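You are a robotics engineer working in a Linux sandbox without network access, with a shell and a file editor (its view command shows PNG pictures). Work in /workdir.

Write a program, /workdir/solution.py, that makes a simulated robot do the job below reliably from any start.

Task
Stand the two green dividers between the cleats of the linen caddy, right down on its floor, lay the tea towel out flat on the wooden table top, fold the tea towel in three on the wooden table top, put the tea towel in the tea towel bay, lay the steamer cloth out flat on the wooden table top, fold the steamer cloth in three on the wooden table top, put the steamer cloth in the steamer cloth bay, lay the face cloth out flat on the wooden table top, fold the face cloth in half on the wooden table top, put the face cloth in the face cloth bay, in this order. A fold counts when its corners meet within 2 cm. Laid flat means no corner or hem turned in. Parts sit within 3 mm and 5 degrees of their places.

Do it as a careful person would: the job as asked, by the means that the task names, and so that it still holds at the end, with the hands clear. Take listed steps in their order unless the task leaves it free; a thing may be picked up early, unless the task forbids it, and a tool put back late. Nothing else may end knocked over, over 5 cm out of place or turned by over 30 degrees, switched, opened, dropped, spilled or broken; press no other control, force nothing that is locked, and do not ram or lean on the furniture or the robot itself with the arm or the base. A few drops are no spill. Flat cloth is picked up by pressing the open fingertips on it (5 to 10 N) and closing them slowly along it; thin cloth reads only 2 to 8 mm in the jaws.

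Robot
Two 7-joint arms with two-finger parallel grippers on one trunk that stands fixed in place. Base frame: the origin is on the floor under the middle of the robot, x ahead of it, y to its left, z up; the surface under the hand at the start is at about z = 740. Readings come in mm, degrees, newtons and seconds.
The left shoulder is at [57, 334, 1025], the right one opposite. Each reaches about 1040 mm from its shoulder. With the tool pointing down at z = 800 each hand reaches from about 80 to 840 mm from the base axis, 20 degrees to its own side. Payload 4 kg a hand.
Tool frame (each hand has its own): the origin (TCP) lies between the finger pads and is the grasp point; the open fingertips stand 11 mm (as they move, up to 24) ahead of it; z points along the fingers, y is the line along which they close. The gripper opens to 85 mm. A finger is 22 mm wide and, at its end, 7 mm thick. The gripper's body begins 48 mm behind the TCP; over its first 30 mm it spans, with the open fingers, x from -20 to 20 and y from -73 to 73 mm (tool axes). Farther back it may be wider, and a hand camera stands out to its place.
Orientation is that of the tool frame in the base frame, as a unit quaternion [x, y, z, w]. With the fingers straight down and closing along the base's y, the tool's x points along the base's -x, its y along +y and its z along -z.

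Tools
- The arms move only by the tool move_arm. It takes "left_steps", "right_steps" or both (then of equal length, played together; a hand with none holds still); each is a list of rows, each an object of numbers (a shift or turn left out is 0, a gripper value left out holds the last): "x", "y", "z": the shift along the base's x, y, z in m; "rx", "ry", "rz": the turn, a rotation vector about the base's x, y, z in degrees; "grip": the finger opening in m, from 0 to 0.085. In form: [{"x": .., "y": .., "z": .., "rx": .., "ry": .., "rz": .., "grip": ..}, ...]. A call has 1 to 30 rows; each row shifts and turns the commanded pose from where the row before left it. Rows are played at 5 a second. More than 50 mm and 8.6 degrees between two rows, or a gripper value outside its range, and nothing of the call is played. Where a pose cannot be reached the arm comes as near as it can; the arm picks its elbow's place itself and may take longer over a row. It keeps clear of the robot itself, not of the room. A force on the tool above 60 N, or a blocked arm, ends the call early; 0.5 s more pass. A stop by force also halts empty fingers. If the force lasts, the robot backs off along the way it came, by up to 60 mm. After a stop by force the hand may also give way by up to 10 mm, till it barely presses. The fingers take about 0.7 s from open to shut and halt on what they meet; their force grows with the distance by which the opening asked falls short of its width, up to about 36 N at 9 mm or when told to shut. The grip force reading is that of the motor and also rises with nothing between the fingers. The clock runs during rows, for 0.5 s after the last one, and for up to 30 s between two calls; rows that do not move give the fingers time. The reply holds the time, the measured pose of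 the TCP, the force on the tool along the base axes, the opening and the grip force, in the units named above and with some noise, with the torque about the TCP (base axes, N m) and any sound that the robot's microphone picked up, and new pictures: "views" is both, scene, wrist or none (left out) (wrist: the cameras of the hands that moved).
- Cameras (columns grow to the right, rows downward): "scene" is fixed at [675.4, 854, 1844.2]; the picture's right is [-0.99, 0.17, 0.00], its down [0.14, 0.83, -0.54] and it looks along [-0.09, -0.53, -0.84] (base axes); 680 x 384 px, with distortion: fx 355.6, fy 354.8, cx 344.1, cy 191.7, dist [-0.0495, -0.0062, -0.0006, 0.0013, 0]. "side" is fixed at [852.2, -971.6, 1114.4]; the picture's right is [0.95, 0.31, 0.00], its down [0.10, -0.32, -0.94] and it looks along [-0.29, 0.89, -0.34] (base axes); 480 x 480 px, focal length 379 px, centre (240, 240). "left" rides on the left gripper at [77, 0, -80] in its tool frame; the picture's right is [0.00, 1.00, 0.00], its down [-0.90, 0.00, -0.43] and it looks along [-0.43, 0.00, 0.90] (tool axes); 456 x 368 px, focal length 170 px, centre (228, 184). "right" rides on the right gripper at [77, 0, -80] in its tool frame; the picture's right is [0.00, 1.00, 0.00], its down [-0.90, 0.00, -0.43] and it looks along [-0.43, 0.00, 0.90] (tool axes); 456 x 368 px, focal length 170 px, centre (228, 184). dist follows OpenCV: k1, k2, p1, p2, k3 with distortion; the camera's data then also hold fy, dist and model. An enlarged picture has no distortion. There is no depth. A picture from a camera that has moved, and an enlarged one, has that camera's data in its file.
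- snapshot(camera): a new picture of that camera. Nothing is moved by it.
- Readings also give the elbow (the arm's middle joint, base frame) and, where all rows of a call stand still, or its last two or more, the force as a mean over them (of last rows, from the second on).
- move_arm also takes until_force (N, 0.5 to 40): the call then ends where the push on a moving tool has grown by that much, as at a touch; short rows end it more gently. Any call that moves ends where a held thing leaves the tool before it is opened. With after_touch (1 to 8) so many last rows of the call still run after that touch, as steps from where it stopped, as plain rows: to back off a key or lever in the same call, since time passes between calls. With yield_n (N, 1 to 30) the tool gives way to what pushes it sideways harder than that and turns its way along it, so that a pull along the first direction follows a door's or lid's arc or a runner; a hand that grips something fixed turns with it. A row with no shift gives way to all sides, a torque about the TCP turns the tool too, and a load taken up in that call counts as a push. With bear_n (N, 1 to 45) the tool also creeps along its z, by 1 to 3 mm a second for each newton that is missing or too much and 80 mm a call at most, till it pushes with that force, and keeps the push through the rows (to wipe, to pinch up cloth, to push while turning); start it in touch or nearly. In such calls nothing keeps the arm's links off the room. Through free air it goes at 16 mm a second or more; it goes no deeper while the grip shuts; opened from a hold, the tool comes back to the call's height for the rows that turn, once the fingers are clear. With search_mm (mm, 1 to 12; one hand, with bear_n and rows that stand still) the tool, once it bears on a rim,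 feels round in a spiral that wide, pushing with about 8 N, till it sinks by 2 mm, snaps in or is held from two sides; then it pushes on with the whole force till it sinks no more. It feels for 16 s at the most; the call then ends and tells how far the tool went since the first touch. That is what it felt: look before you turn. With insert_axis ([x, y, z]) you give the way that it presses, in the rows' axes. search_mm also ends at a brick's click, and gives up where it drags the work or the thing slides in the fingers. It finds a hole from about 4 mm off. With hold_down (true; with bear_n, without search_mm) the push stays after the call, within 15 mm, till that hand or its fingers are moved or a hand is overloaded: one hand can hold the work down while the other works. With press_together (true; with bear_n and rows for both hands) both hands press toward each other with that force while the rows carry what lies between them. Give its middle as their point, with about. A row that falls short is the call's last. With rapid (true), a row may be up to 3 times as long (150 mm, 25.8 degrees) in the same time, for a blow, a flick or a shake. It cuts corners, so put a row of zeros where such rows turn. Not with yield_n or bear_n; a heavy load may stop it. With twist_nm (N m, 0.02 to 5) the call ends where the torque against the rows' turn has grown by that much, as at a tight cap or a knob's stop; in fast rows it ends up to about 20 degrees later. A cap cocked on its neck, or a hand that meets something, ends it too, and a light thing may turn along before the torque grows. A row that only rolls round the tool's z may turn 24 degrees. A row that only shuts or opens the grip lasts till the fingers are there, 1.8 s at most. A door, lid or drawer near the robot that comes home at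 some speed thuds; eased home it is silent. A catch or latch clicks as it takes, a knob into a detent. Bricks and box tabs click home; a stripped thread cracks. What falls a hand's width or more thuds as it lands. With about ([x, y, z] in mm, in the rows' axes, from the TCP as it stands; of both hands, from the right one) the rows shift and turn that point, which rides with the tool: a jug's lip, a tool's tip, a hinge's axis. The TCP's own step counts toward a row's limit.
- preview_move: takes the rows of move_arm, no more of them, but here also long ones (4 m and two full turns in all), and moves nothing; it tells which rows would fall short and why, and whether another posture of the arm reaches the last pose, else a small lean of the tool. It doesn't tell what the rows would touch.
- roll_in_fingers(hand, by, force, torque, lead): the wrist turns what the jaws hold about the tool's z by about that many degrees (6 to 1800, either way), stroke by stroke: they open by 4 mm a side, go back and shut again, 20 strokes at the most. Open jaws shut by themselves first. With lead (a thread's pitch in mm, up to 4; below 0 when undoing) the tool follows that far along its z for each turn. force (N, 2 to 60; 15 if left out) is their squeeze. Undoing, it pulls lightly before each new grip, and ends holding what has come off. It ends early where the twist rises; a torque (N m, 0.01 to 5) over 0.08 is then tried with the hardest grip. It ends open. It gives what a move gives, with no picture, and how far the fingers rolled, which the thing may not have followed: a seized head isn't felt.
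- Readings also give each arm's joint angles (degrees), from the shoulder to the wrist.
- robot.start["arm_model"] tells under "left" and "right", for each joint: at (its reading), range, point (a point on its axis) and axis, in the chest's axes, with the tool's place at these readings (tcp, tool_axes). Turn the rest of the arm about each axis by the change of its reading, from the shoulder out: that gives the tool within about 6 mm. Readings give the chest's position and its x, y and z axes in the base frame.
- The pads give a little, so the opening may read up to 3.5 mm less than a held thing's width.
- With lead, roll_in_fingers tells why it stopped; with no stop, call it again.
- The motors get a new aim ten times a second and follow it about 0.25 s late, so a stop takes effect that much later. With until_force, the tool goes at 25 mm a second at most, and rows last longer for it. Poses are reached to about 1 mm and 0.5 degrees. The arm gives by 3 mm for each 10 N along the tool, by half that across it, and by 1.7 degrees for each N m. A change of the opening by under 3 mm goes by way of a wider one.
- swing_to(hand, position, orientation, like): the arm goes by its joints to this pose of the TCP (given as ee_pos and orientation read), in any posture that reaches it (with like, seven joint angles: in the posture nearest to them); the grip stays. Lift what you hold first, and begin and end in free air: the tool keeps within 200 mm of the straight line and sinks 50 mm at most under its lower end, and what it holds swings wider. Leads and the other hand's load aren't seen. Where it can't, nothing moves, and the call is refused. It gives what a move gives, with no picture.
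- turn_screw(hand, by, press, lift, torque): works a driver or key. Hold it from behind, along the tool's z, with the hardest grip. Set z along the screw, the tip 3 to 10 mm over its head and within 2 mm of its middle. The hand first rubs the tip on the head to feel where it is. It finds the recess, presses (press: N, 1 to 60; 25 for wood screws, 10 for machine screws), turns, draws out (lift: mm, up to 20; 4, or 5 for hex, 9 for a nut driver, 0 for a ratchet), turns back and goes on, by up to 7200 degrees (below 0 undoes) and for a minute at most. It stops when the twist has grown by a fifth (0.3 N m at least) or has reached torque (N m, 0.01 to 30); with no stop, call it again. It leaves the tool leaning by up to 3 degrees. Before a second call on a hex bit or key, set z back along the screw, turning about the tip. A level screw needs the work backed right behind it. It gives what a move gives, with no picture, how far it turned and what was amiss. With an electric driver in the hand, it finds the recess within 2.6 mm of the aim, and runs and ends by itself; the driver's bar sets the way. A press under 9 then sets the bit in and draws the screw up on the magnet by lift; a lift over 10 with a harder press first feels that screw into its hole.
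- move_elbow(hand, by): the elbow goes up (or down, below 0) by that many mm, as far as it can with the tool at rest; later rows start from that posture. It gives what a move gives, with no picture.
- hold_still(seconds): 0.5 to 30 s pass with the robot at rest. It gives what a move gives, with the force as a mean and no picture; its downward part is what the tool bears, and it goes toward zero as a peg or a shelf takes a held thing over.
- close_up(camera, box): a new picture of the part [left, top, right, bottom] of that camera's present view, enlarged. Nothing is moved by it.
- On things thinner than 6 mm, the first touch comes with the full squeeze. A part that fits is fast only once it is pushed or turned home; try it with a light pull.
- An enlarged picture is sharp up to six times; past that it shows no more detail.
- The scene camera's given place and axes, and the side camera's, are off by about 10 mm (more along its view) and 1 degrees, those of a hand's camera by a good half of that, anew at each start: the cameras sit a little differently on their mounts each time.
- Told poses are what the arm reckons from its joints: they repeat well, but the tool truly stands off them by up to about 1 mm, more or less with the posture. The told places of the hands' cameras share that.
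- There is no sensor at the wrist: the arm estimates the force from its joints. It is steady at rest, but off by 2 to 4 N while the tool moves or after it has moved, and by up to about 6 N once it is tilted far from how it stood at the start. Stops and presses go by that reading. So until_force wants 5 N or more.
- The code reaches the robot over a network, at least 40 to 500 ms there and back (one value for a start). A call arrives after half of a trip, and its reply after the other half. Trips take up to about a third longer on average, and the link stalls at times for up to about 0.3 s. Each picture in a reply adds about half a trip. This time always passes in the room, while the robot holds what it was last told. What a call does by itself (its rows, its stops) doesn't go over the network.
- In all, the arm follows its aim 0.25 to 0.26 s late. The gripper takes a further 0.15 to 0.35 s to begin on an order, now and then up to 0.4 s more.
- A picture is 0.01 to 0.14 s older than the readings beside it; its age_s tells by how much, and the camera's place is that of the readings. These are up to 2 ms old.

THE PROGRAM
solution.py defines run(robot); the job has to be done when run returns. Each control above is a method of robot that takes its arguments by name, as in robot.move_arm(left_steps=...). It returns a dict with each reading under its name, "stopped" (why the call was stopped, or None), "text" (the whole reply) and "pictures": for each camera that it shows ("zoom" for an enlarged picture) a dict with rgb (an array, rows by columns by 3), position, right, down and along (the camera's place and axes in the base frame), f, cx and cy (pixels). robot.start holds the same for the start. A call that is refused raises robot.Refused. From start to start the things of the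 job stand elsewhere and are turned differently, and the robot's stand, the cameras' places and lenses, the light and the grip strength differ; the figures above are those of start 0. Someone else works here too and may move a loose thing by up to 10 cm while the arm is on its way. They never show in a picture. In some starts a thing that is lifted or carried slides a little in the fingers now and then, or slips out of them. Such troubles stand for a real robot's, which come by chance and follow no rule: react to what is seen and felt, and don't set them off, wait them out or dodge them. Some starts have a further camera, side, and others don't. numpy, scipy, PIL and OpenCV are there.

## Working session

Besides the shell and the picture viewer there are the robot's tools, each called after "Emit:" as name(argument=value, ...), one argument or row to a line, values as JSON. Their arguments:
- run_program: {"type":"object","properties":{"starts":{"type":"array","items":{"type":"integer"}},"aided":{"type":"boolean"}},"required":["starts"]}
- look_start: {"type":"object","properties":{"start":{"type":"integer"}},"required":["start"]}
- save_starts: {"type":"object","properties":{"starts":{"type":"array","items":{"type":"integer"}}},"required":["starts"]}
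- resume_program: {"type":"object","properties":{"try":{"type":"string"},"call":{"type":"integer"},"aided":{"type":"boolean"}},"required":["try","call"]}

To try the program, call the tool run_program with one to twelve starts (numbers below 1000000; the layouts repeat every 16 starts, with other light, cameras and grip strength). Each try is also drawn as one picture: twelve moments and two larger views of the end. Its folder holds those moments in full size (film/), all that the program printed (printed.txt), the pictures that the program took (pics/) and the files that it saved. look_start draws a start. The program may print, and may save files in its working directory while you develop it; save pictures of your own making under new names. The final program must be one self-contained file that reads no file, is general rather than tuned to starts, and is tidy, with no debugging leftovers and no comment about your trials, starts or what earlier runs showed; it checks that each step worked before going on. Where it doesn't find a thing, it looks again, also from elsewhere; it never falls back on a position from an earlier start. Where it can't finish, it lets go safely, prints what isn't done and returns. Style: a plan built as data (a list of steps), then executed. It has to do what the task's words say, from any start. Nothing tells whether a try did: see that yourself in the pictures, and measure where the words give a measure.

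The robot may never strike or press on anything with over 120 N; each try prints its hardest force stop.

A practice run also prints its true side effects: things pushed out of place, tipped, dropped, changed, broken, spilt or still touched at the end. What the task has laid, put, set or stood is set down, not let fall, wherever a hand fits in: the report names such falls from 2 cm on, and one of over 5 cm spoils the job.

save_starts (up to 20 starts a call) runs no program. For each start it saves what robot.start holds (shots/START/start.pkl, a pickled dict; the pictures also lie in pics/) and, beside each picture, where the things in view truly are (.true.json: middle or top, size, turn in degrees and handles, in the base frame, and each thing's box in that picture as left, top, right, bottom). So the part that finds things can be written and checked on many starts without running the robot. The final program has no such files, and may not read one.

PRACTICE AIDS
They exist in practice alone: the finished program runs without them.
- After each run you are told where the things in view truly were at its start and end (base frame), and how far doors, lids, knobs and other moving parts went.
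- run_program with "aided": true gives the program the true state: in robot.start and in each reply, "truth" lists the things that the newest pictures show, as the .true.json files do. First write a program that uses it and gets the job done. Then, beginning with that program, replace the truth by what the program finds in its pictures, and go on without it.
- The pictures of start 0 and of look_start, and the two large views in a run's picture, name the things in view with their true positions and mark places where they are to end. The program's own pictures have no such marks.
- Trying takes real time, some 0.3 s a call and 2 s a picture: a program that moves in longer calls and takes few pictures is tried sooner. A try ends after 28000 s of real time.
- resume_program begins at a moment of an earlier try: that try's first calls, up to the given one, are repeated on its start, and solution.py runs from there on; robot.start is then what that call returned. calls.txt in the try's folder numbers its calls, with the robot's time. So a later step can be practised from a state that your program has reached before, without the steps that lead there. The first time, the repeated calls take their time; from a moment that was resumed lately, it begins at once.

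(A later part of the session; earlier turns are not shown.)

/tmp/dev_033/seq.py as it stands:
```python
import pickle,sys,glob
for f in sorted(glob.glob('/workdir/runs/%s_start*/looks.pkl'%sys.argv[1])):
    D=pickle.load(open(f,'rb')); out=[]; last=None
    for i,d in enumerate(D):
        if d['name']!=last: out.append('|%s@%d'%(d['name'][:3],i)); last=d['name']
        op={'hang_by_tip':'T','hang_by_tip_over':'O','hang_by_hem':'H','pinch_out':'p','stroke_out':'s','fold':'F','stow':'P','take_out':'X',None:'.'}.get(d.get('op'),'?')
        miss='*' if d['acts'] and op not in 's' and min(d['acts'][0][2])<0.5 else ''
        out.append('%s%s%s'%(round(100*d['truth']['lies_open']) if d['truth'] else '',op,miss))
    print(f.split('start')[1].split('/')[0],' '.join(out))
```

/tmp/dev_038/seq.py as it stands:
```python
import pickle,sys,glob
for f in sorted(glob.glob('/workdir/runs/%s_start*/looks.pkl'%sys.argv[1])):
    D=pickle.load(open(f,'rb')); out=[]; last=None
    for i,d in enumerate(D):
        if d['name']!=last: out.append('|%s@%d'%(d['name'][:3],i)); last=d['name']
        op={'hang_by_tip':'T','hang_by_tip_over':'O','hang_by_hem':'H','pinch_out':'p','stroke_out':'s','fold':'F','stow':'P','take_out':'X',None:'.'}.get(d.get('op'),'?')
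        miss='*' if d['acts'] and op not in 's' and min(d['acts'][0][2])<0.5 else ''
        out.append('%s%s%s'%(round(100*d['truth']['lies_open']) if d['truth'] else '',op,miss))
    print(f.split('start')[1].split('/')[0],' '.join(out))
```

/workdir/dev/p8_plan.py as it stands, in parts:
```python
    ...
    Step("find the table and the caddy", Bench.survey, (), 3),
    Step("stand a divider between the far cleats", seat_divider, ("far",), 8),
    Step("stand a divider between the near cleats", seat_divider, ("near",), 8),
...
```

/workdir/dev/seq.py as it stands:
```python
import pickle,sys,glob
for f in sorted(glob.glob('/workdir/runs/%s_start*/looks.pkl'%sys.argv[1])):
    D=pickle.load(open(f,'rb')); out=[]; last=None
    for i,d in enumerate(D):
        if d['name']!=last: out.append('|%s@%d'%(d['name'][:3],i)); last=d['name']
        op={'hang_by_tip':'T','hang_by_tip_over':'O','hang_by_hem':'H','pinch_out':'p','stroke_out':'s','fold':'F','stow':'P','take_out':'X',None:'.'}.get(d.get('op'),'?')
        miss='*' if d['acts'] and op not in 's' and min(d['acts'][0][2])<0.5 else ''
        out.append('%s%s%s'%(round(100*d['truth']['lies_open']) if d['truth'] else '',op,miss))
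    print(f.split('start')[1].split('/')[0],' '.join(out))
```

Emit:
run_program(
  starts=[37,39,45,47,49,50,52,56,58,60,62,59],
  aided=true,
)

```text
start 37: the program ran to its end; ended at 1161 s after 571 calls; force stops 0; side effects: none; picture: runs/038_start37/film.png
truly, at the start (base frame, mm): caddy divider middle [547.0, 46.0, 761.0], turned -5.0 degrees; caddy divider middle [498.0, -22.0, 761.0], turned -3.0 degrees; tea towel middle [363.0, 430.0, 756.0], its own corners [[322.0, 560.0, 759.0], [284.0, 508.0, 744.0], [470.0, 331.0, 748.0], [470.0, 354.0, 741.0]], 26% lying open; wooden table top top [601.0, 200.0, 740.0], turned -90.0 degrees; tea towel bay top [384.0, -210.0, 746.0], turned -90.0 degrees; steamer cloth middle [640.0, 528.0, 758.0], its own corners [[587.0, 549.0, 741.0], [645.0, 464.0, 741.0], [691.0, 495.0, 741.0], [610.0, 642.0, 741.0]], 29% lying open; steamer cloth bay top [538.0, -210.0, 746.0], turned -90.0 degrees; face cloth middle [668.0, 241.0, 757.0], its own corners [[565.0, 260.0, 743.0], [632.0, 195.0, 751.0], [805.0, 211.0, 743.0], [634.0, 334.0, 744.0]], 39% lying open; face cloth bay top [688.0, -210.0, 746.0], turned -90.0 degrees; orange t-shirt middle [405.0, -594.0, 777.0], its own corners (two of the hem, then the upper outer ends) [[335.0, -596.0, 747.0], [396.0, -597.0, 746.0], [435.0, -691.0, 746.0], [348.0, -516.0, 751.0]], the middle of its top edge [490.0, -593.0, 748.0], 19% lying open; washing basket middle [503.0, -605.0, 777.0], turned -90.0 degrees; orange t-shirt middle [607.0, -613.0, 778.0], its own corners (two of the hem, then the upper outer ends) [[591.0, -656.0, 746.0], [594.0, -590.0, 746.0], [590.0, -523.0, 746.0], [646.0, -671.0, 746.0]], the middle of its top edge [611.0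, -576.0, 793.0], 18% lying open; linen caddy middle [534.0, -210.0, 762.0], turned -90.0 degrees
truly, at the end (base frame, mm): caddy divider middle [599.0, -210.0, 767.0], turned 90.0 degrees; caddy divider middle [469.0, -209.0, 767.0], turned 90.0 degrees; tea towel middle [363.0, 430.0, 756.0], its own corners [[322.0, 560.0, 759.0], [284.0, 508.0, 744.0], [470.0, 331.0, 748.0], [470.0, 354.0, 741.0]], 26% lying open; wooden table top top [601.0, 200.0, 740.0], turned -90.0 degrees; tea towel bay top [380.0, -210.0, 746.0], turned -90.0 degrees; steamer cloth middle [602.0, 155.0, 749.0], its own corners [[577.0, 114.0, 761.0], [773.0, 146.0, 749.0], [594.0, 148.0, 757.0], [490.0, 177.0, 745.0]], 56% lying open; steamer cloth bay top [533.0, -210.0, 746.0], turned -90.0 degrees; face cloth middle [598.0, 697.0, 756.0], its own corners [[623.0, 561.0, 743.0], [683.0, 670.0, 754.0], [506.0, 794.0, 749.0], [504.0, 672.0, 745.0]], 41% lying open; face cloth bay top [683.0, -209.0, 746.0], turned -90.0 degrees; linen caddy middle [530.0, -210.0, 762.0], turned -90.0 degrees; orange t-shirt middle [405.0, -594.0, 777.0], its own corners (two of the hem, then the upper outer ends) [[335.0, -596.0, 747.0], [396.0, -597.0, 746.0], [435.0, -691.0, 746.0], [348.0, -516.0, 751.0]], the middle of its top edge [490.0, -593.0, 748.0], 19% lying open; washing basket middle [503.0, -605.0, 777.0], turned -90.0 degrees; orange t-shirt middle [607.0, -613.0, 778.0], its own corners (two of the hem, then the upper outer ends) [[591.0, -656.0, 746.0], [594.0, -590.0, 746.0], [590.0, -523.0, 746.0], [646.0, -671.0, 746.0]], the middle of its top edge [611.0, -576.0, 793.0], 18% lying open
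sdd!!

start 39: the program ran to its end; ended at 1155 s after 635 calls; force stops 0; side effects: none; picture: runs/038_start39/film.png
truly, at the start (base frame, mm): caddy divider middle [504.0, 109.0, 761.0], turned -173.0 degrees; caddy divider middle [558.0, -17.0, 761.0], turned -5.0 degrees; tea towel middle [406.0, 363.0, 757.0], its own corners [[392.0, 504.0, 767.0], [369.0, 453.0, 741.0], [503.0, 223.0, 741.0], [414.0, 363.0, 771.0]], 26% lying open; wooden table top top [651.0, 150.0, 740.0], turned -90.0 degrees; tea towel bay top [434.0, -260.0, 746.0], turned -90.0 degrees; steamer cloth middle [706.0, 446.0, 756.0], its own corners [[651.0, 488.0, 741.0], [715.0, 391.0, 741.0], [674.0, 430.0, 771.0], [670.0, 555.0, 741.0]], 26% lying open; steamer cloth bay top [588.0, -260.0, 746.0], turned -90.0 degrees; face cloth middle [773.0, 215.0, 759.0], its own corners [[691.0, 268.0, 743.0], [725.0, 174.0, 743.0], [896.0, 134.0, 743.0], [789.0, 313.0, 744.0]], 38% lying open; face cloth bay top [738.0, -260.0, 746.0], turned -90.0 degrees; linen caddy middle [584.0, -260.0, 762.0], turned -90.0 degrees
truly, at the end (base frame, mm): caddy divider middle [517.0, -258.0, 767.0], turned -90.0 degrees; caddy divider middle [646.0, -258.0, 767.0], turned 90.0 degrees; tea towel middle [423.0, -256.0, 750.0], its own corners [[346.0, -378.0, 752.0], [363.0, -128.0, 761.0], [488.0, -137.0, 775.0], [492.0, -377.0, 757.0]], 38% lying open; wooden table top top [651.0, 150.0, 740.0], turned -90.0 degrees; tea towel bay top [428.0, -258.0, 746.0], turned -90.0 degrees; steamer cloth middle [628.0, 73.0, 748.0], its own corners [[698.0, 14.0, 742.0], [715.0, 73.0, 740.0], [590.0, 66.0, 746.0], [473.0, 85.0, 741.0]], 42% lying open; steamer cloth bay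 top [581.0, -258.0, 746.0], turned -90.0 degrees; face cloth middle [573.0, 641.0, 755.0], its own corners [[638.0, 645.0, 743.0], [506.0, 568.0, 749.0], [429.0, 635.0, 743.0], [552.0, 591.0, 763.0]], 36% lying open; face cloth bay top [731.0, -258.0, 746.0], turned -90.0 degrees; linen caddy middle [578.0, -258.0, 762.0], turned -90.0 degrees; orange t-shirt middle [455.0, -644.0, 777.0], its own corners (two of the hem, then the upper outer ends) [[385.0, -646.0, 747.0], [446.0, -647.0, 746.0], [485.0, -741.0, 746.0], [398.0, -566.0, 751.0]], the middle of its top edge [540.0, -643.0, 748.0], 19% lying open; washing basket middle [553.0, -655.0, 777.0], turned -90.0 degrees; orange t-shirt middle [657.0, -663.0, 778.0], its own corners (two of the hem, then the upper outer ends) [[641.0, -706.0, 746.0], [644.0, -640.0, 746.0], [640.0, -573.0, 746.0], [696.0, -721.0, 746.0]], the middle of its top edge [661.0, -626.0, 793.0], 18% lying open
sdd!LF!LF!LFPLF!

start 45: the program ran to its end; ended at 1160 s after 556 calls; force stops 0; side effects: none; picture: runs/038_start45/film.png
truly, at the start (base frame, mm): caddy divider middle [454.0, 80.0, 761.0], turned 8.0 degrees; caddy divider middle [485.0, -13.0, 761.0], turned -6.0 degrees; tea towel middle [366.0, 446.0, 756.0], its own corners [[348.0, 567.0, 756.0], [299.0, 521.0, 741.0], [483.0, 382.0, 742.0], [366.0, 420.0, 769.0]], 23% lying open; wooden table top top [601.0, 200.0, 740.0], turned -90.0 degrees; tea towel bay top [384.0, -210.0, 746.0], turned -90.0 degrees; steamer cloth middle [637.0, 481.0, 758.0], its own corners [[610.0, 534.0, 741.0], [598.0, 427.0, 741.0], [681.0, 400.0, 741.0], [688.0, 586.0, 741.0]], 30% lying open; steamer cloth bay top [538.0, -210.0, 746.0], turned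 -90.0 degrees; face cloth middle [680.0, 220.0, 759.0], its own corners [[611.0, 290.0, 743.0], [625.0, 191.0, 743.0], [776.0, 112.0, 743.0], [718.0, 311.0, 744.0]], 37% lying open; face cloth bay top [688.0, -210.0, 746.0], turned -90.0 degrees; orange t-shirt middle [405.0, -594.0, 777.0], its own corners (two of the hem, then the upper outer ends) [[335.0, -596.0, 747.0], [396.0, -597.0, 746.0], [435.0, -691.0, 746.0], [348.0, -516.0, 751.0]], the middle of its top edge [490.0, -593.0, 748.0], 19% lying open; washing basket middle [503.0, -605.0, 777.0], turned -90.0 degrees; orange t-shirt middle [607.0, -613.0, 778.0], its own corners (two of the hem, then the upper outer ends) [[591.0, -656.0, 746.0], [594.0, -590.0, 746.0], [590.0, -523.0, 746.0], [646.0, -671.0, 746.0]], the middle of its top edge [611.0, -576.0, 793.0], 18% lying open; linen caddy middle [534.0, -210.0, 762.0], turned -90.0 degrees
truly, at the end (base frame, mm): caddy divider middle [464.0, -208.0, 767.0], turned 90.0 degrees; caddy divider middle [594.0, -208.0, 767.0], turned 90.0 degrees; tea towel middle [610.0, 210.0, 742.0], its own corners [[733.0, 403.0, 741.0], [495.0, 381.0, 741.0], [488.0, 18.0, 741.0], [729.0, 30.0, 749.0]], 96% lying open; wooden table top top [601.0, 200.0, 740.0], turned -90.0 degrees; tea towel bay top [375.0, -209.0, 746.0], turned -90.0 degrees; steamer cloth middle [638.0, 481.0, 758.0], its own corners [[609.0, 534.0, 741.0], [598.0, 427.0, 741.0], [690.0, 405.0, 741.0], [688.0, 586.0, 741.0]], 30% lying open; steamer cloth bay top [529.0, -208.0, 746.0], turned -90.0 degrees; face cloth middle [504.0, 663.0, 753.0], its own corners [[353.0, 704.0, 744.0], [458.0, 666.0, 743.0], [571.0, 740.0, 749.0], [465.0, 659.0, 748.0]], 44% lying open; face cloth bay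 top [679.0, -208.0, 746.0], turned -90.0 degrees; linen caddy middle [525.0, -208.0, 762.0], turned -90.0 degrees; orange t-shirt middle [405.0, -594.0, 777.0], its own corners (two of the hem, then the upper outer ends) [[335.0, -596.0, 747.0], [396.0, -597.0, 746.0], [435.0, -691.0, 746.0], [348.0, -516.0, 751.0]], the middle of its top edge [490.0, -593.0, 748.0], 19% lying open; washing basket middle [503.0, -605.0, 777.0], turned -90.0 degrees; orange t-shirt middle [607.0, -613.0, 778.0], its own corners (two of the hem, then the upper outer ends) [[591.0, -656.0, 746.0], [594.0, -590.0, 746.0], [590.0, -523.0, 746.0], [646.0, -671.0, 746.0]], the middle of its top edge [611.0, -576.0, 793.0], 18% lying open
sddLF!!!

start 47: the program ran to its end; ended at 1169 s after 637 calls; force stops 0; side effects: none; picture: runs/038_start47/film.png
truly, at the start (base frame, mm): caddy divider middle [436.0, 73.0, 761.0], turned -10.0 degrees; caddy divider middle [492.0, -73.0, 761.0], turned -1.0 degrees; tea towel middle [362.0, 328.0, 757.0], its own corners [[328.0, 446.0, 755.0], [295.0, 399.0, 743.0], [491.0, 223.0, 741.0], [373.0, 329.0, 770.0]], 27% lying open; wooden table top top [601.0, 150.0, 740.0], turned -90.0 degrees; tea towel bay top [385.0, -260.0, 746.0], turned -90.0 degrees; steamer cloth middle [633.0, 397.0, 759.0], its own corners [[542.0, 402.0, 761.0], [622.0, 352.0, 741.0], [646.0, 341.0, 760.0], [654.0, 508.0, 741.0]], 27% lying open; steamer cloth bay top [538.0, -260.0, 746.0], turned -90.0 degrees; face cloth middle [731.0, 175.0, 757.0], its own corners [[670.0, 250.0, 743.0], [695.0, 127.0, 743.0], [823.0, 73.0, 743.0], [778.0, 263.0, 744.0]], 35% lying open; face cloth bay top [688.0, -260.0, 746.0], turned -90.0 degrees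; orange t-shirt middle [405.0, -644.0, 777.0], its own corners (two of the hem, then the upper outer ends) [[335.0, -646.0, 747.0], [396.0, -647.0, 746.0], [435.0, -741.0, 746.0], [348.0, -565.0, 751.0]], the middle of its top edge [491.0, -643.0, 748.0], 19% lying open; washing basket middle [503.0, -655.0, 777.0], turned -90.0 degrees; orange t-shirt middle [607.0, -663.0, 778.0], its own corners (two of the hem, then the upper outer ends) [[591.0, -706.0, 746.0], [594.0, -640.0, 746.0], [590.0, -573.0, 746.0], [646.0, -721.0, 746.0]], the middle of its top edge [611.0, -626.0, 793.0], 18% lying open; linen caddy middle [535.0, -260.0, 762.0], turned -90.0 degrees
truly, at the end (base frame, mm): caddy divider middle [466.0, -258.0, 767.0], turned 90.0 degrees; caddy divider middle [596.0, -257.0, 767.0], turned 90.0 degrees; tea towel middle [555.0, 611.0, 749.0], its own corners [[354.0, 557.0, 757.0], [403.0, 656.0, 741.0], [711.0, 537.0, 743.0], [592.0, 634.0, 750.0]], 40% lying open; wooden table top top [601.0, 150.0, 740.0], turned -90.0 degrees; tea towel bay top [377.0, -259.0, 746.0], turned -90.0 degrees; steamer cloth middle [633.0, 397.0, 759.0], its own corners [[542.0, 402.0, 761.0], [622.0, 352.0, 741.0], [646.0, 341.0, 760.0], [654.0, 508.0, 741.0]], 27% lying open; steamer cloth bay top [531.0, -259.0, 746.0], turned -90.0 degrees; face cloth middle [529.0, 84.0, 743.0], its own corners [[642.0, -47.0, 743.0], [662.0, 197.0, 743.0], [416.0, 212.0, 746.0], [398.0, -32.0, 748.0]], 100% lying open; face cloth bay top [681.0, -258.0, 746.0], turned -90.0 degrees; linen caddy middle [527.0, -259.0, 762.0], turned -90.0 degrees
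truly, parts that move: hob four zone key slides from 0 (shut) to 2 (open) mm: -0 at the start, -0 to -0 on the way, -0 at the end; hob three zone key slides from 0 (shut) to 2 (open) mm: -0 at the start, -0 to -0 on the way, -0 at the end; hob two zone key slides from 0 (shut) to 2 (open) mm: -0 at the start, -0 to -0 on the way, -0 at the end
sdd!!

start 49: the program ran to its end; ended at 1180 s after 565 calls; force stops 0; side effects: none; picture: runs/038_start49/film.png
truly, at the start (base frame, mm): caddy divider middle [426.0, 251.0, 761.0], turned -7.0 degrees; caddy divider middle [562.0, 132.0, 761.0], turned 7.0 degrees; tea towel middle [367.0, 515.0, 755.0], its own corners [[320.0, 645.0, 767.0], [302.0, 588.0, 742.0], [484.0, 471.0, 741.0], [397.0, 474.0, 757.0]], 25% lying open; wooden table top top [601.0, 300.0, 740.0], turned -90.0 degrees; tea towel bay top [384.0, -110.0, 746.0], turned -90.0 degrees; steamer cloth middle [616.0, 584.0, 759.0], its own corners [[567.0, 629.0, 741.0], [621.0, 532.0, 741.0], [577.0, 552.0, 796.0], [621.0, 700.0, 741.0]], 25% lying open; steamer cloth bay top [538.0, -110.0, 746.0], turned -90.0 degrees; face cloth middle [761.0, 302.0, 759.0], its own corners [[675.0, 337.0, 743.0], [718.0, 263.0, 744.0], [882.0, 239.0, 743.0], [752.0, 400.0, 745.0]], 37% lying open; face cloth bay top [688.0, -110.0, 746.0], turned -90.0 degrees; orange t-shirt middle [607.0, -513.0, 778.0], its own corners (two of the hem, then the upper outer ends) [[591.0, -556.0, 746.0], [594.0, -490.0, 746.0], [590.0, -423.0, 746.0], [646.0, -571.0, 746.0]], the middle of its top edge [611.0, -476.0, 793.0], 18% lying open; washing basket middle [503.0, -505.0, 777.0], turned -90.0 degrees; orange t-shirt middle [405.0, -494.0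, 777.0], its own corners (two of the hem, then the upper outer ends) [[335.0, -496.0, 747.0], [396.0, -497.0, 746.0], [435.0, -591.0, 746.0], [348.0, -416.0, 751.0]], the middle of its top edge [490.0, -493.0, 748.0], 19% lying open; linen caddy middle [534.0, -110.0, 762.0], turned -90.0 degrees
truly, at the end (base frame, mm): caddy divider middle [467.0, -110.0, 767.0], turned 90.0 degrees; caddy divider middle [597.0, -110.0, 767.0], turned 90.0 degrees; tea towel middle [367.0, 515.0, 755.0], its own corners [[319.0, 646.0, 767.0], [302.0, 588.0, 742.0], [473.0, 481.0, 741.0], [393.0, 470.0, 757.0]], 25% lying open; wooden table top top [601.0, 300.0, 740.0], turned -90.0 degrees; tea towel bay top [379.0, -110.0, 746.0], turned -90.0 degrees; steamer cloth middle [542.0, -105.0, 750.0], its own corners [[525.0, 28.0, 748.0], [502.0, -226.0, 747.0], [574.0, -226.0, 773.0], [573.0, 18.0, 769.0]], 33% lying open; steamer cloth bay top [532.0, -110.0, 746.0], turned -90.0 degrees; face cloth middle [585.0, 253.0, 744.0], its own corners [[576.0, 359.0, 743.0], [409.0, 270.0, 749.0], [574.0, 90.0, 743.0], [763.0, 244.0, 746.0]], 94% lying open; face cloth bay top [682.0, -110.0, 746.0], turned -90.0 degrees; linen caddy middle [529.0, -110.0, 762.0], turned -90.0 degrees; orange t-shirt middle [405.0, -494.0, 777.0], its own corners (two of the hem, then the upper outer ends) [[335.0, -496.0, 747.0], [396.0, -497.0, 746.0], [435.0, -591.0, 746.0], [348.0, -416.0, 751.0]], the middle of its top edge [490.0, -493.0, 748.0], 19% lying open; washing basket middle [503.0, -505.0, 777.0], turned -90.0 degrees; orange t-shirt middle [607.0, -513.0, 778.0], its own corners (two of the hem, then the upper outer ends) [[591.0, -556.0, 746.0], [594.0, -490.0, 746.0], [590.0, -423.0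, 746.0], [646.0, -571.0, 746.0]], the middle of its top edge [611.0, -476.0, 793.0], 18% lying open
sddLFPLF!!LF!

start 50: the program ran to its end; ended at 332 s after 200 calls; force stops 0; side effects: none; picture: runs/038_start50/film.png
truly, at the start (base frame, mm): caddy divider middle [420.0, 173.0, 761.0], turned 34.0 degrees; caddy divider middle [408.0, 49.0, 761.0], turned 4.0 degrees; tea towel middle [320.0, 447.0, 756.0], its own corners [[240.0, 563.0, 764.0], [222.0, 504.0, 741.0], [462.0, 391.0, 741.0], [444.0, 418.0, 741.0]], 27% lying open; wooden table top top [551.0, 250.0, 740.0], turned -90.0 degrees; tea towel bay top [334.0, -160.0, 746.0], turned -90.0 degrees; steamer cloth middle [622.0, 489.0, 755.0], its own corners [[607.0, 542.0, 741.0], [587.0, 440.0, 748.0], [626.0, 411.0, 748.0], [686.0, 595.0, 741.0]], 32% lying open; steamer cloth bay top [488.0, -160.0, 746.0], turned -90.0 degrees; face cloth middle [654.0, 217.0, 760.0], its own corners [[580.0, 281.0, 743.0], [602.0, 180.0, 743.0], [777.0, 137.0, 743.0], [698.0, 306.0, 744.0]], 34% lying open; face cloth bay top [638.0, -160.0, 746.0], turned -90.0 degrees; linen caddy middle [484.0, -160.0, 762.0], turned -90.0 degrees
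truly, at the end (base frame, mm): caddy divider middle [548.0, -160.0, 776.0], turned 90.0 degrees; caddy divider middle [489.0, -95.0, 752.0], turned 24.0 degrees; tea towel middle [320.0, 447.0, 756.0], its own corners [[240.0, 563.0, 764.0], [222.0, 504.0, 741.0], [462.0, 391.0, 741.0], [444.0, 418.0, 741.0]], 27% lying open; wooden table top top [551.0, 250.0, 740.0], turned -90.0 degrees; tea towel bay top [330.0, -160.0, 746.0], turned -90.0 degrees; steamer cloth middle [622.0, 489.0, 755.0], its own corners [[607.0, 542.0, 741.0], [587.0, 440.0, 748.0], [626.0, 411.0, 748.0], [686.0, 595.0, 741.0]], 32% lying open; steamer cloth bay top [483.0, -160.0, 746.0], turned -90.0 degrees; face cloth middle [654.0, 217.0, 760.0], its own corners [[580.0, 281.0, 743.0], [602.0, 180.0, 743.0], [777.0, 137.0, 743.0], [698.0, 306.0, 744.0]], 34% lying open; face cloth bay top [633.0, -160.0, 746.0], turned -90.0 degrees; linen caddy middle [480.0, -160.0, 762.0], turned -90.0 degrees; orange t-shirt middle [557.0, -563.0, 778.0], its own corners (two of the hem, then the upper outer ends) [[541.0, -606.0, 746.0], [544.0, -540.0, 746.0], [540.0, -473.0, 746.0], [596.0, -621.0, 746.0]], the middle of its top edge [561.0, -526.0, 793.0], 18% lying open; washing basket middle [453.0, -555.0, 777.0], turned -90.0 degrees; orange t-shirt middle [355.0, -544.0, 777.0], its own corners (two of the hem, then the upper outer ends) [[285.0, -546.0, 747.0], [346.0, -547.0, 746.0], [385.0, -641.0, 746.0], [298.0, -466.0, 751.0]], the middle of its top edge [440.0, -543.0, 748.0], 19% lying open
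s!!!!!!!!

start 52: the program ran to its end; ended at 1163 s after 648 calls; force stops 0; side effects: none; picture: runs/038_start52/film.png
truly, at the start (base frame, mm): caddy divider middle [580.0, 106.0, 761.0], turned 67.0 degrees; caddy divider middle [509.0, -76.0, 761.0], turned 1.0 degrees; tea towel middle [464.0, 367.0, 755.0], its own corners [[433.0, 487.0, 753.0], [397.0, 436.0, 743.0], [597.0, 297.0, 741.0], [467.0, 351.0, 744.0]], 25% lying open; wooden table top top [651.0, 150.0, 740.0], turned -90.0 degrees; tea towel bay top [435.0, -260.0, 746.0], turned -90.0 degrees; steamer cloth middle [714.0, 398.0, 761.0], its own corners [[652.0, 428.0, 741.0], [705.0, 347.0, 741.0], [689.0, 361.0, 795.0], [735.0, 492.0, 741.0]], 22% lying open; steamer cloth bay top [588.0, -260.0, 746.0], turned -90.0 degrees; face cloth middle [828.0, 183.0, 759.0], its own corners [[763.0, 253.0, 743.0], [771.0, 156.0, 744.0], [916.0, 70.0, 743.0], [868.0, 278.0, 745.0]], 38% lying open; face cloth bay top [738.0, -260.0, 746.0], turned -90.0 degrees; linen caddy middle [585.0, -260.0, 762.0], turned -90.0 degrees
truly, at the end (base frame, mm): caddy divider middle [517.0, -258.0, 767.0], turned 90.0 degrees; caddy divider middle [647.0, -258.0, 767.0], turned 90.0 degrees; tea towel middle [631.0, 383.0, 752.0], its own corners [[707.0, 523.0, 741.0], [821.0, 408.0, 742.0], [497.0, 283.0, 741.0], [536.0, 420.0, 742.0]], 45% lying open; wooden table top top [651.0, 150.0, 740.0], turned -90.0 degrees; tea towel bay top [428.0, -258.0, 746.0], turned -90.0 degrees; steamer cloth middle [630.0, 94.0, 749.0], its own corners [[704.0, 147.0, 753.0], [665.0, 98.0, 741.0], [481.0, 142.0, 744.0], [561.0, 16.0, 754.0]], 44% lying open; steamer cloth bay top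 [582.0, -258.0, 746.0], turned -90.0 degrees; face cloth middle [588.0, 641.0, 754.0], its own corners [[692.0, 607.0, 747.0], [543.0, 649.0, 747.0], [430.0, 635.0, 743.0], [579.0, 657.0, 743.0]], 43% lying open; face cloth bay top [732.0, -258.0, 746.0], turned -90.0 degrees; linen caddy middle [578.0, -258.0, 762.0], turned -90.0 degrees; orange t-shirt middle [455.0, -644.0, 777.0], its own corners (two of the hem, then the upper outer ends) [[385.0, -646.0, 747.0], [446.0, -647.0, 746.0], [485.0, -741.0, 746.0], [398.0, -565.0, 751.0]], the middle of its top edge [541.0, -643.0, 748.0], 19% lying open; washing basket middle [553.0, -655.0, 777.0], turned -90.0 degrees; orange t-shirt middle [657.0, -663.0, 778.0], its own corners (two of the hem, then the upper outer ends) [[641.0, -706.0, 746.0], [644.0, -640.0, 746.0], [640.0, -573.0, 746.0], [696.0, -721.0, 746.0]], the middle of its top edge [661.0, -626.0, 793.0], 18% lying open
sddLF!!LF!!LF!

start 56: the program ran to its end; ended at 1174 s after 602 calls; force stops 0; side effects: none; picture: runs/038_start56/film.png
truly, at the start (base frame, mm): caddy divider middle [606.0, 53.0, 761.0], turned 1.0 degrees; caddy divider middle [589.0, -37.0, 761.0], turned -17.0 degrees; tea towel middle [464.0, 367.0, 755.0], its own corners [[433.0, 487.0, 753.0], [397.0, 436.0, 743.0], [597.0, 297.0, 741.0], [467.0, 351.0, 744.0]], 25% lying open; wooden table top top [651.0, 150.0, 740.0], turned -90.0 degrees; tea towel bay top [435.0, -260.0, 746.0], turned -90.0 degrees; steamer cloth middle [713.0, 391.0, 757.0], its own corners [[665.0, 446.0, 742.0], [687.0, 337.0, 741.0], [752.0, 311.0, 741.0], [760.0, 499.0, 741.0]], 31% lying open; steamer cloth bay top [588.0, -260.0, 746.0], turned -90.0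 degrees; face cloth middle [757.0, 186.0, 759.0], its own corners [[681.0, 234.0, 745.0], [717.0, 137.0, 743.0], [886.0, 116.0, 743.0], [768.0, 284.0, 744.0]], 36% lying open; face cloth bay top [738.0, -260.0, 746.0], turned -90.0 degrees; linen caddy middle [585.0, -260.0, 762.0], turned -90.0 degrees
truly, at the end (base frame, mm): caddy divider middle [518.0, -258.0, 767.0], turned 90.0 degrees; caddy divider middle [648.0, -258.0, 767.0], turned 90.0 degrees; tea towel middle [464.0, 367.0, 755.0], its own corners [[433.0, 487.0, 753.0], [397.0, 436.0, 743.0], [597.0, 297.0, 741.0], [467.0, 351.0, 744.0]], 25% lying open; wooden table top top [651.0, 150.0, 740.0], turned -90.0 degrees; tea towel bay top [429.0, -259.0, 746.0], turned -90.0 degrees; steamer cloth middle [713.0, 391.0, 757.0], its own corners [[665.0, 446.0, 742.0], [687.0, 337.0, 741.0], [752.0, 311.0, 741.0], [760.0, 499.0, 741.0]], 31% lying open; steamer cloth bay top [583.0, -258.0, 746.0], turned -90.0 degrees; face cloth middle [627.0, 103.0, 754.0], its own corners [[758.0, 100.0, 743.0], [695.0, 74.0, 742.0], [497.0, 147.0, 743.0], [557.0, 175.0, 744.0]], 39% lying open; face cloth bay top [733.0, -258.0, 746.0], turned -90.0 degrees; linen caddy middle [579.0, -258.0, 762.0], turned -90.0 degrees; orange t-shirt middle [455.0, -644.0, 777.0], its own corners (two of the hem, then the upper outer ends) [[385.0, -646.0, 747.0], [446.0, -647.0, 746.0], [485.0, -741.0, 746.0], [398.0, -565.0, 751.0]], the middle of its top edge [541.0, -643.0, 748.0], 19% lying open; washing basket middle [553.0, -655.0, 777.0], turned -90.0 degrees; orange t-shirt middle [657.0, -663.0, 778.0], its own corners (two of the hem, then the upper outer ends) [[641.0, -706.0, 746.0], [644.0, -640.0, 746.0], [640.0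, -573.0, 746.0], [696.0, -721.0, 746.0]], the middle of its top edge [661.0, -626.0, 793.0], 18% lying open
sddL!LF!

start 58: the program ran to its end; ended at 460 s after 294 calls; force stops 0; side effects: none; picture: runs/038_start58/film.png
truly, at the start (base frame, mm): caddy divider middle [467.0, 26.0, 761.0], turned 18.0 degrees; caddy divider middle [410.0, -64.0, 761.0], turned -6.0 degrees; tea towel middle [318.0, 371.0, 755.0], its own corners [[253.0, 483.0, 766.0], [230.0, 434.0, 744.0], [435.0, 281.0, 741.0], [345.0, 349.0, 761.0]], 27% lying open; wooden table top top [551.0, 150.0, 740.0], turned -90.0 degrees; tea towel bay top [335.0, -260.0, 746.0], turned -90.0 degrees; steamer cloth middle [620.0, 392.0, 762.0], its own corners [[565.0, 442.0, 742.0], [615.0, 334.0, 741.0], [595.0, 339.0, 757.0], [650.0, 480.0, 741.0]], 21% lying open; steamer cloth bay top [488.0, -260.0, 746.0], turned -90.0 degrees; face cloth middle [649.0, 131.0, 758.0], its own corners [[563.0, 165.0, 743.0], [611.0, 76.0, 745.0], [784.0, 76.0, 743.0], [652.0, 231.0, 744.0]], 38% lying open; face cloth bay top [638.0, -260.0, 746.0], turned -90.0 degrees; linen caddy middle [485.0, -260.0, 762.0], turned -90.0 degrees
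truly, at the end (base frame, mm): caddy divider middle [536.0, -260.0, 767.0], turned 90.0 degrees; caddy divider middle [583.0, -247.0, 772.0], turned 85.0 degrees; tea towel middle [318.0, 371.0, 755.0], its own corners [[253.0, 483.0, 766.0], [230.0, 434.0, 744.0], [435.0, 281.0, 741.0], [345.0, 349.0, 761.0]], 27% lying open; wooden table top top [551.0, 150.0, 740.0], turned -90.0 degrees; tea towel bay top [318.0, -261.0, 746.0], turned -90.0 degrees; steamer cloth middle [620.0, 392.0, 762.0], its own corners [[565.0, 442.0, 742.0], [615.0, 334.0, 741.0], [595.0, 339.0, 757.0], [650.0, 480.0, 741.0]], 21% lying open; steamer cloth bay top [471.0, -260.0, 746.0], turned -90.0 degrees; face cloth middle [649.0, 131.0, 758.0], its own corners [[563.0, 165.0, 743.0], [610.0, 78.0, 744.0], [784.0, 76.0, 743.0], [652.0, 231.0, 744.0]], 38% lying open; face cloth bay top [621.0, -259.0, 746.0], turned -90.0 degrees
s!!!!!!!d!!!!!!!!

start 60: the program ran to its end; ended at 1182 s after 519 calls; force stops 0; side effects: none; picture: runs/038_start60/film.png
truly, at the start (base frame, mm): caddy divider middle [500.0, 235.0, 761.0], turned -41.0 degrees; caddy divider middle [514.0, 47.0, 761.0], turned 6.0 degrees; tea towel middle [434.0, 511.0, 754.0], its own corners [[380.0, 633.0, 752.0], [349.0, 571.0, 744.0], [565.0, 404.0, 746.0], [565.0, 483.0, 741.0]], 29% lying open; wooden table top top [651.0, 250.0, 740.0], turned -90.0 degrees; tea towel bay top [434.0, -160.0, 746.0], turned -90.0 degrees; steamer cloth middle [704.0, 533.0, 754.0], its own corners [[633.0, 580.0, 741.0], [685.0, 458.0, 742.0], [772.0, 465.0, 741.0], [691.0, 650.0, 741.0]], 36% lying open; steamer cloth bay top [588.0, -160.0, 746.0], turned -90.0 degrees; face cloth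 middle [792.0, 263.0, 758.0], its own corners [[708.0, 308.0, 743.0], [746.0, 214.0, 743.0], [930.0, 203.0, 743.0], [810.0, 356.0, 743.0]], 37% lying open; face cloth bay top [738.0, -160.0, 746.0], turned -90.0 degrees; linen caddy middle [584.0, -160.0, 762.0], turned -90.0 degrees
truly, at the end (base frame, mm): caddy divider middle [517.0, -158.0, 767.0], turned -90.0 degrees; caddy divider middle [647.0, -158.0, 767.0], turned 90.0 degrees; tea towel middle [430.0, -159.0, 750.0], its own corners [[360.0, -34.0, 753.0], [372.0, -290.0, 749.0], [494.0, -280.0, 767.0], [497.0, -36.0, 760.0]], 35% lying open; wooden table top top [651.0, 250.0, 740.0], turned -90.0 degrees; tea towel bay top [428.0, -158.0, 746.0], turned -90.0 degrees; steamer cloth middle [592.0, 186.0, 750.0], its own corners [[769.0, 204.0, 744.0], [580.0, 154.0, 750.0], [467.0, 260.0, 745.0], [525.0, 218.0, 741.0]], 43% lying open; steamer cloth bay top [582.0, -158.0, 746.0], turned -90.0 degrees; face cloth middle [560.0, 736.0, 754.0], its own corners [[630.0, 738.0, 743.0], [478.0, 705.0, 743.0], [412.0, 736.0, 743.0], [546.0, 674.0, 749.0]], 36% lying open; face cloth bay top [732.0, -158.0, 746.0], turned -90.0 degrees; linen caddy middle [578.0, -158.0, 762.0], turned -90.0 degrees; orange t-shirt middle [455.0, -544.0, 777.0], its own corners (two of the hem, then the upper outer ends) [[385.0, -546.0, 747.0], [446.0, -547.0, 746.0], [485.0, -641.0, 746.0], [398.0, -466.0, 751.0]], the middle of its top edge [540.0, -543.0, 748.0], 19% lying open; washing basket middle [553.0, -555.0, 777.0], turned -90.0 degrees; orange t-shirt middle [657.0, -563.0, 778.0], its own corners (two of the hem, then the upper outer ends) [[641.0, -606.0, 746.0], [644.0, -540.0, 746.0], [640.0, -473.0, 746.0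], [696.0, -621.0, 746.0]], the middle of its top edge [661.0, -526.0, 793.0], 18% lying open
sdd!LFP!LF!!

start 62: the program ran to its end; ended at 1164 s after 644 calls; force stops 0; side effects: none; picture: runs/038_start62/film.png
truly, at the start (base frame, mm): caddy divider middle [515.0, -4.0, 761.0], turned -176.0 degrees; caddy divider middle [586.0, -50.0, 761.0], turned 0.0 degrees; tea towel middle [423.0, 342.0, 756.0], its own corners [[369.0, 454.0, 755.0], [334.0, 393.0, 742.0], [563.0, 266.0, 742.0], [434.0, 321.0, 775.0]], 24% lying open; wooden table top top [651.0, 150.0, 740.0], turned -90.0 degrees; tea towel bay top [434.0, -260.0, 746.0], turned -90.0 degrees; steamer cloth middle [668.0, 436.0, 753.0], its own corners [[638.0, 492.0, 741.0], [665.0, 386.0, 741.0], [679.0, 342.0, 741.0], [723.0, 536.0, 741.0]], 28% lying open; steamer cloth bay top [588.0, -260.0, 746.0], turned -90.0 degrees; face cloth middle [781.0, 214.0, 759.0], its own corners [[692.0, 258.0, 743.0], [736.0, 168.0, 744.0], [908.0, 144.0, 743.0], [787.0, 315.0, 744.0]], 38% lying open; face cloth bay top [738.0, -260.0, 746.0], turned -90.0 degrees; linen caddy middle [584.0, -260.0, 762.0], turned -90.0 degrees
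truly, at the end (base frame, mm): caddy divider middle [661.0, -205.0, 767.0], turned -85.0 degrees; caddy divider middle [531.0, -215.0, 767.0], turned 95.0 degrees; tea towel middle [689.0, 615.0, 751.0], its own corners [[484.0, 590.0, 741.0], [615.0, 581.0, 742.0], [874.0, 645.0, 741.0], [738.0, 622.0, 768.0]], 30% lying open; wooden table top top [651.0, 150.0, 740.0], turned -90.0 degrees; tea towel bay top [443.0, -223.0, 746.0], turned -85.0 degrees; steamer cloth middle [668.0, 436.0, 753.0], its own corners [[638.0, 492.0, 741.0], [665.0, 386.0, 741.0], [679.0, 342.0, 741.0], [723.0, 536.0, 741.0]], 28% lying open; steamer cloth bay top [596.0, -210.0, 746.0], turned -85.0 degrees; face cloth middle [629.0, 173.0, 747.0], its own corners [[510.0, 174.0, 743.0], [482.0, 172.0, 749.0], [682.0, 47.0, 745.0], [736.0, 101.0, 744.0]], 58% lying open; face cloth bay top [745.0, -198.0, 746.0], turned -85.0 degrees; linen caddy middle [592.0, -210.0, 762.0], turned -85.0 degrees
truly, parts that move: hob four zone key slides from 0 (shut) to 2 (open) mm: -0 at the start, -0 to -0 on the way, -0 at the end; hob three zone key slides from 0 (shut) to 2 (open) mm: -0 at the start, -0 to -0 on the way, -0 at the end
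s!ddLF!L!

start 59: the program ran to its end; ended at 1171 s after 623 calls; force stops 0; side effects: none; picture: runs/038_start59/film.png
truly, at the start (base frame, mm): caddy divider middle [557.0, 190.0, 761.0], turned 170.0 degrees; caddy divider middle [445.0, 60.0, 761.0], turned -4.0 degrees; tea towel middle [313.0, 431.0, 757.0], its own corners [[309.0, 552.0, 759.0], [256.0, 518.0, 743.0], [401.0, 314.0, 741.0], [330.0, 435.0, 781.0]], 24% lying open; wooden table top top [551.0, 250.0, 740.0], turned -90.0 degrees; tea towel bay top [334.0, -160.0, 746.0], turned -90.0 degrees; steamer cloth middle [615.0, 507.0, 759.0], its own corners [[549.0, 548.0, 741.0], [629.0, 462.0, 741.0], [576.0, 481.0, 763.0], [584.0, 613.0, 741.0]], 25% lying open; steamer cloth bay top [488.0, -160.0, 746.0], turned -90.0 degrees; face cloth middle [657.0, 286.0, 759.0], its own corners [[581.0, 334.0, 745.0], [617.0, 237.0, 743.0], [786.0, 216.0, 743.0], [669.0, 384.0, 744.0]], 36% lying open; face cloth bay top [638.0, -160.0, 746.0], turned -90.0 degrees; linen caddy middle [484.0, -160.0, 762.0], turned -90.0 degrees
truly, at the end (base frame, mm): caddy divider middle [416.0, -158.0, 767.0], turned -90.0 degrees; caddy divider middle [546.0, -159.0, 767.0], turned 90.0 degrees; tea towel middle [517.0, 719.0, 749.0], its own corners [[330.0, 691.0, 741.0], [361.0, 666.0, 747.0], [703.0, 719.0, 741.0], [531.0, 744.0, 783.0]], 33% lying open; wooden table top top [551.0, 250.0, 740.0], turned -90.0 degrees; tea towel bay top [327.0, -159.0, 746.0], turned -90.0 degrees; steamer cloth middle [615.0, 507.0, 759.0], its own corners [[547.0, 546.0, 741.0], [629.0, 462.0, 741.0], [577.0, 482.0, 762.0], [584.0, 613.0, 741.0]], 25% lying open; steamer cloth bay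 top [481.0, -159.0, 746.0], turned -90.0 degrees; face cloth middle [586.0, 194.0, 750.0], its own corners [[421.0, 151.0, 743.0], [604.0, 290.0, 743.0], [757.0, 215.0, 743.0], [554.0, 219.0, 743.0]], 53% lying open; face cloth bay top [631.0, -158.0, 746.0], turned -90.0 degrees; linen caddy middle [477.0, -159.0, 762.0], turned -90.0 degrees; orange t-shirt middle [355.0, -544.0, 777.0], its own corners (two of the hem, then the upper outer ends) [[285.0, -546.0, 747.0], [346.0, -547.0, 746.0], [385.0, -641.0, 746.0], [298.0, -466.0, 751.0]], the middle of its top edge [440.0, -543.0, 748.0], 19% lying open; washing basket middle [453.0, -555.0, 777.0], turned -90.0 degrees; orange t-shirt middle [557.0, -563.0, 778.0], its own corners (two of the hem, then the upper outer ends) [[541.0, -606.0, 746.0], [544.0, -540.0, 746.0], [540.0, -473.0, 746.0], [596.0, -621.0, 746.0]], the middle of its top edge [561.0, -526.0, 793.0], 18% lying open
truly, parts that move: hob four zone key slides from 0 (shut) to 2 (open) mm: -0 at the start, -0 to -0 on the way, -0 at the end; hob three zone key slides from 0 (shut) to 2 (open) mm: -0 at the start, -0 to -0 on the way, -0 at the end; hob two zone key slides from 0 (shut) to 2 (open) mm: -0 at the start, -0 to -0 on the way, -0 at the end
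sdd!LF!!LF!!
```

```bash
cd /workdir; for k in 37 39 45 47 49 50 52 56 58 59 60 62; do echo "== $k"; grep -h "^TROUBLE\|^DONE" runs/038_start$k/log.txt | sed 's/TROUBLE //; s/DONE /+/; s/stand a divider between the//; s/the //g' | cut -c1-120 | tail -n +2 | tr '\n' ';'; echo; done; python3 dev/seq.py 038
```

```text
== 37
+95  far cleats;+145  near cleats;Trouble 470 lay steamer cloth out flat fingers missed steamer cloth;Trouble 629 lay steamer cloth out flat fingers missed steamer cloth;
== 39
+76  far cleats;+119  near cleats;Trouble 303 lay tea towel out flat fingers missed tea towel;+339 lay tea towel out flat;+369 fold tea towel in three;Undone 408 put tea towel in its bay tea towel does not lie folded in its bay;+544 lay tea towel out flat;+569 fold tea towel in three;Undone 609 put tea towel in its bay tea towel does not lie folded in its bay;+770 lay tea towel out flat;+794 fold tea towel in three;+834 put tea towel in its bay;+964 lay steamer cloth out flat;+993 fold steamer cloth in three;Undone 1030 put steamer cloth in its bay steamer cloth does not lie folded in its bay;
== 45
+91  far cleats;+140  near cleats;+368 lay tea towel out flat;+399 fold tea towel in three;Undone 445 put tea towel in its bay tea towel does not lie folded in its bay;Trouble 647 lay tea towel out flat fingers missed tea towel;Trouble 841 lay tea towel out flat fingers missed tea towel;
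== 47
+76  far cleats;+121  near cleats;Trouble 675 lay face cloth out flat fingers missed face cloth;Undone 921 lay face cloth out flat cloth could not be carried: it slipped or was out of reach;
== 49
+88  far cleats;+140  near cleats;+312 lay steamer cloth out flat;+339 fold steamer cloth in three;+382 put steamer cloth in its bay;+568 lay face cloth out flat;+599 fold face cloth in half;Undone 646 put face cloth in its bay face cloth does not lie folded in its bay;Undone 817 lay face cloth out flat cloth could not be carried: it slipped or was out of reach;+930 lay face cloth out flat;+960 fold face cloth in half;Undone 1007 put face cloth in its bay face cloth does not lie folded in its bay;
== 50
Trouble 64  far cleats divider did not go down between cleats;Trouble 98  far cleats divider did not go down between cleats;Trouble 134  far cleats divider did not go down between cleats;Trouble 175  far cleats divider did not go down between cleats;Trouble 212  far cleats divider did not go down between cleats;Trouble 254  far cleats divider did not go down between cleats;Trouble 289  far cleats divider did not go down between cleats;Trouble 332  far cleats divider did not go down between cleats;
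== 52
+78  far cleats;+124  near cleats;+253 lay steamer cloth out flat;+278 fold steamer cloth in three;Undone 319 put steamer cloth in its bay steamer cloth does not lie folded in its bay;Trouble 379 lay steamer cloth out flat fingers missed steamer cloth;+508 lay steamer cloth out flat;+533 fold steamer cloth in three;Undone 575 put steamer cloth in its bay steamer cloth does not lie folded in its bay;Trouble 872 lay steamer cloth out flat steamer cloth has been moved;+980 lay steamer cloth out flat;+1003 fold steamer cloth in three;Undone 1044 put steamer cloth in its bay steamer cloth does not lie folded in its bay;
== 56
+86  far cleats;+132  near cleats;+276 lay face cloth out flat;Undone 303 fold face cloth in half corners of face cloth do not meet;+714 lay face cloth out flat;+743 fold face cloth in half;Undone 792 put face cloth in its bay face cloth does not lie folded in its bay;
== 58
Trouble 63  far cleats arm did not get there: stopped in row 1 (right hand): held thing left tool; commanded pose is now;Trouble 99  far cleats divider did not go down between cleats;Trouble 138  far cleats divider did not go down between cleats;Trouble 173  far cleats divider did not go down between cleats;Trouble 212  far cleats divider did not go down between cleats;Trouble 251  far cleats divider did not go down between cleats;Trouble 287  far cleats divider did not go down between cleats;+329  far cleats;Trouble 345  near cleats no loose divider is to be found standing;Trouble 361  near cleats no loose divider is to be found standing;Trouble 378  near cleats no loose divider is to be found standing;Trouble 394  near cleats no loose divider is to be found standing;Trouble 410  near cleats no loose divider is to be found standing;Trouble 426  near cleats no loose divider is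 to be found standing;Trouble 443  near cleats no loose divider is to be found standing;Trouble 460  near cleats no loose divider is to be found standing;
== 59
+80  far cleats;+122  near cleats;Undone 338 lay face cloth out flat cloth could not be carried: it slipped or was out of reach;+585 lay face cloth out flat;+609 fold face cloth in half;Undone 651 put face cloth in its bay face cloth does not lie folded in its bay;Undone 858 lay face cloth out flat cloth could not be carried: it slipped or was out of reach;+922 lay face cloth out flat;+948 fold face cloth in half;Undone 990 put face cloth in its bay face cloth does not lie folded in its bay;Trouble 1101 lay face cloth out flat fingers missed face cloth;
== 60
+96  far cleats;+164  near cleats;Trouble 446 lay tea towel out flat fingers missed tea towel;+469 lay tea towel out flat;+504 fold tea towel in three;+556 put tea towel in its bay;Trouble 625 lay steamer cloth out flat fingers missed steamer cloth;+670 lay steamer cloth out flat;+708 fold steamer cloth in three;Undone 760 put steamer cloth in its bay steamer cloth does not lie folded in its bay;Trouble 1097 lay steamer cloth out flat fingers missed steamer cloth;
== 62
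Trouble 71  far cleats divider did not go down between cleats;+114  far cleats;+208  near cleats;+367 lay face cloth out flat;+393 fold face cloth in half;Undone 437 put face cloth in its bay face cloth does not lie folded in its bay;+833 lay face cloth out flat;Undone 860 fold face cloth in half corners of face cloth do not meet;
37 |fac@0 39T |ste@1 29T 29H 33H 40H 56H 89s 89H 93s 93H 93s 92H 93s 92H 88H 89T* 91s 91H 91s 90H 91s 93s 93H 92s 91O 44T 43T 40H 49H 86T 56T 54T 52T 55T
39 |fac@0 38T |tea@1 26T 35T 45T 46H 58H* 58H 98. 98F 33. 33P 52H 75H 97H 93H 96. 96F 33. 33P 37. 37X 34T 54H 97H 97p 98. 98F 33. 33P 38. |ste@30 26T 42T 56T 74H 98. 98F 36. 36P 36. 36X 21T 43T 48T
45 |fac@0 37T |tea@1 23T 39T 49H 83H 97p 99. 99F 34. 34P 20T 37T 52T 45T 41T 42T* 42T 42H 40T 41H 41T 41H 57H 90H 92s 90H 93s 93p 94p 94s 96H 96p
47 |tea@0 27T |fac@1 35T 39T 35T 43T 49T 51T 48T 53T 37T 43H 38H 42H 43T 42T 50H 46H 50H* 48H 52H 57H 59H 60H 60H 60T 47T 35T 50T 52T 50T 43T 40T 57T 86H
49 |fac@0 37T |ste@1 25T 44T 51H 81H 97. 97F 36. 36P 33. |fac@10 38T 57T 78T 66T 83H 100. 100F 52. 52P 48. 48X 42T 51H 65H 65H 31T 52T 85H 99. 99F 51. 51P 26T 57T 54T 48T 83T
52 |fac@0 38T |ste@1 22T 58T 81H 96. 96F 36. 36P 34T 31H* |tea@10 40T |ste@11 33T 51T 58H 95. 95F 32. 32P 36. 36X 27T 29T 46T 71T 66H 74H 88H 96p 92H 95. 95p 94s 95s 95H 97p 94s 95. 95F 32. 32P 34. 34X 31T 47T 33T
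56 |fac@0 36T 47T 55H 80H 100. 100F 49. 49T 49T 50H 49H 48H 50H 51H 47H 50T 39H 44H 44H 52H 100. 100F 52. 52P 31. 31X 42H 45H 49H 49T 57T 78T 57T 44T 48T 49T 44T
59 |tea@0 24T |fac@1 36T 40T 53T 53T 54T 62T 53T 68T 39T 48T 40T 39T 44T 59H 99. 99F 52. 52P 27T 51T 66T 50T 41T 47T 85H 58T 100H 99. 99F 52. 52P 32T 44T 44T 60T* 59T 44T
60 |fac@0 37T |tea@1 29T 58H 89p 89H 93H 96s 97H 97s 98. 98F 34. 34P 35. |ste@14 36T 77H* 78H 97. 97F 35. 35P 32. 32X 21T 43T 45T 48T 33T 45T 42T 47H* 48T 41T
62 |tea@0 24T |fac@1 38T 48T 56H 84H 98. 98F 51. 51P 28. 28X 27T 39T 52T 59T 57T 61T 51T 59T 53T 58H 84s 85T 78H 100. 100F 52. 52H 51H 52H 49T 53H 54H 54H 53T 50T 56T
```

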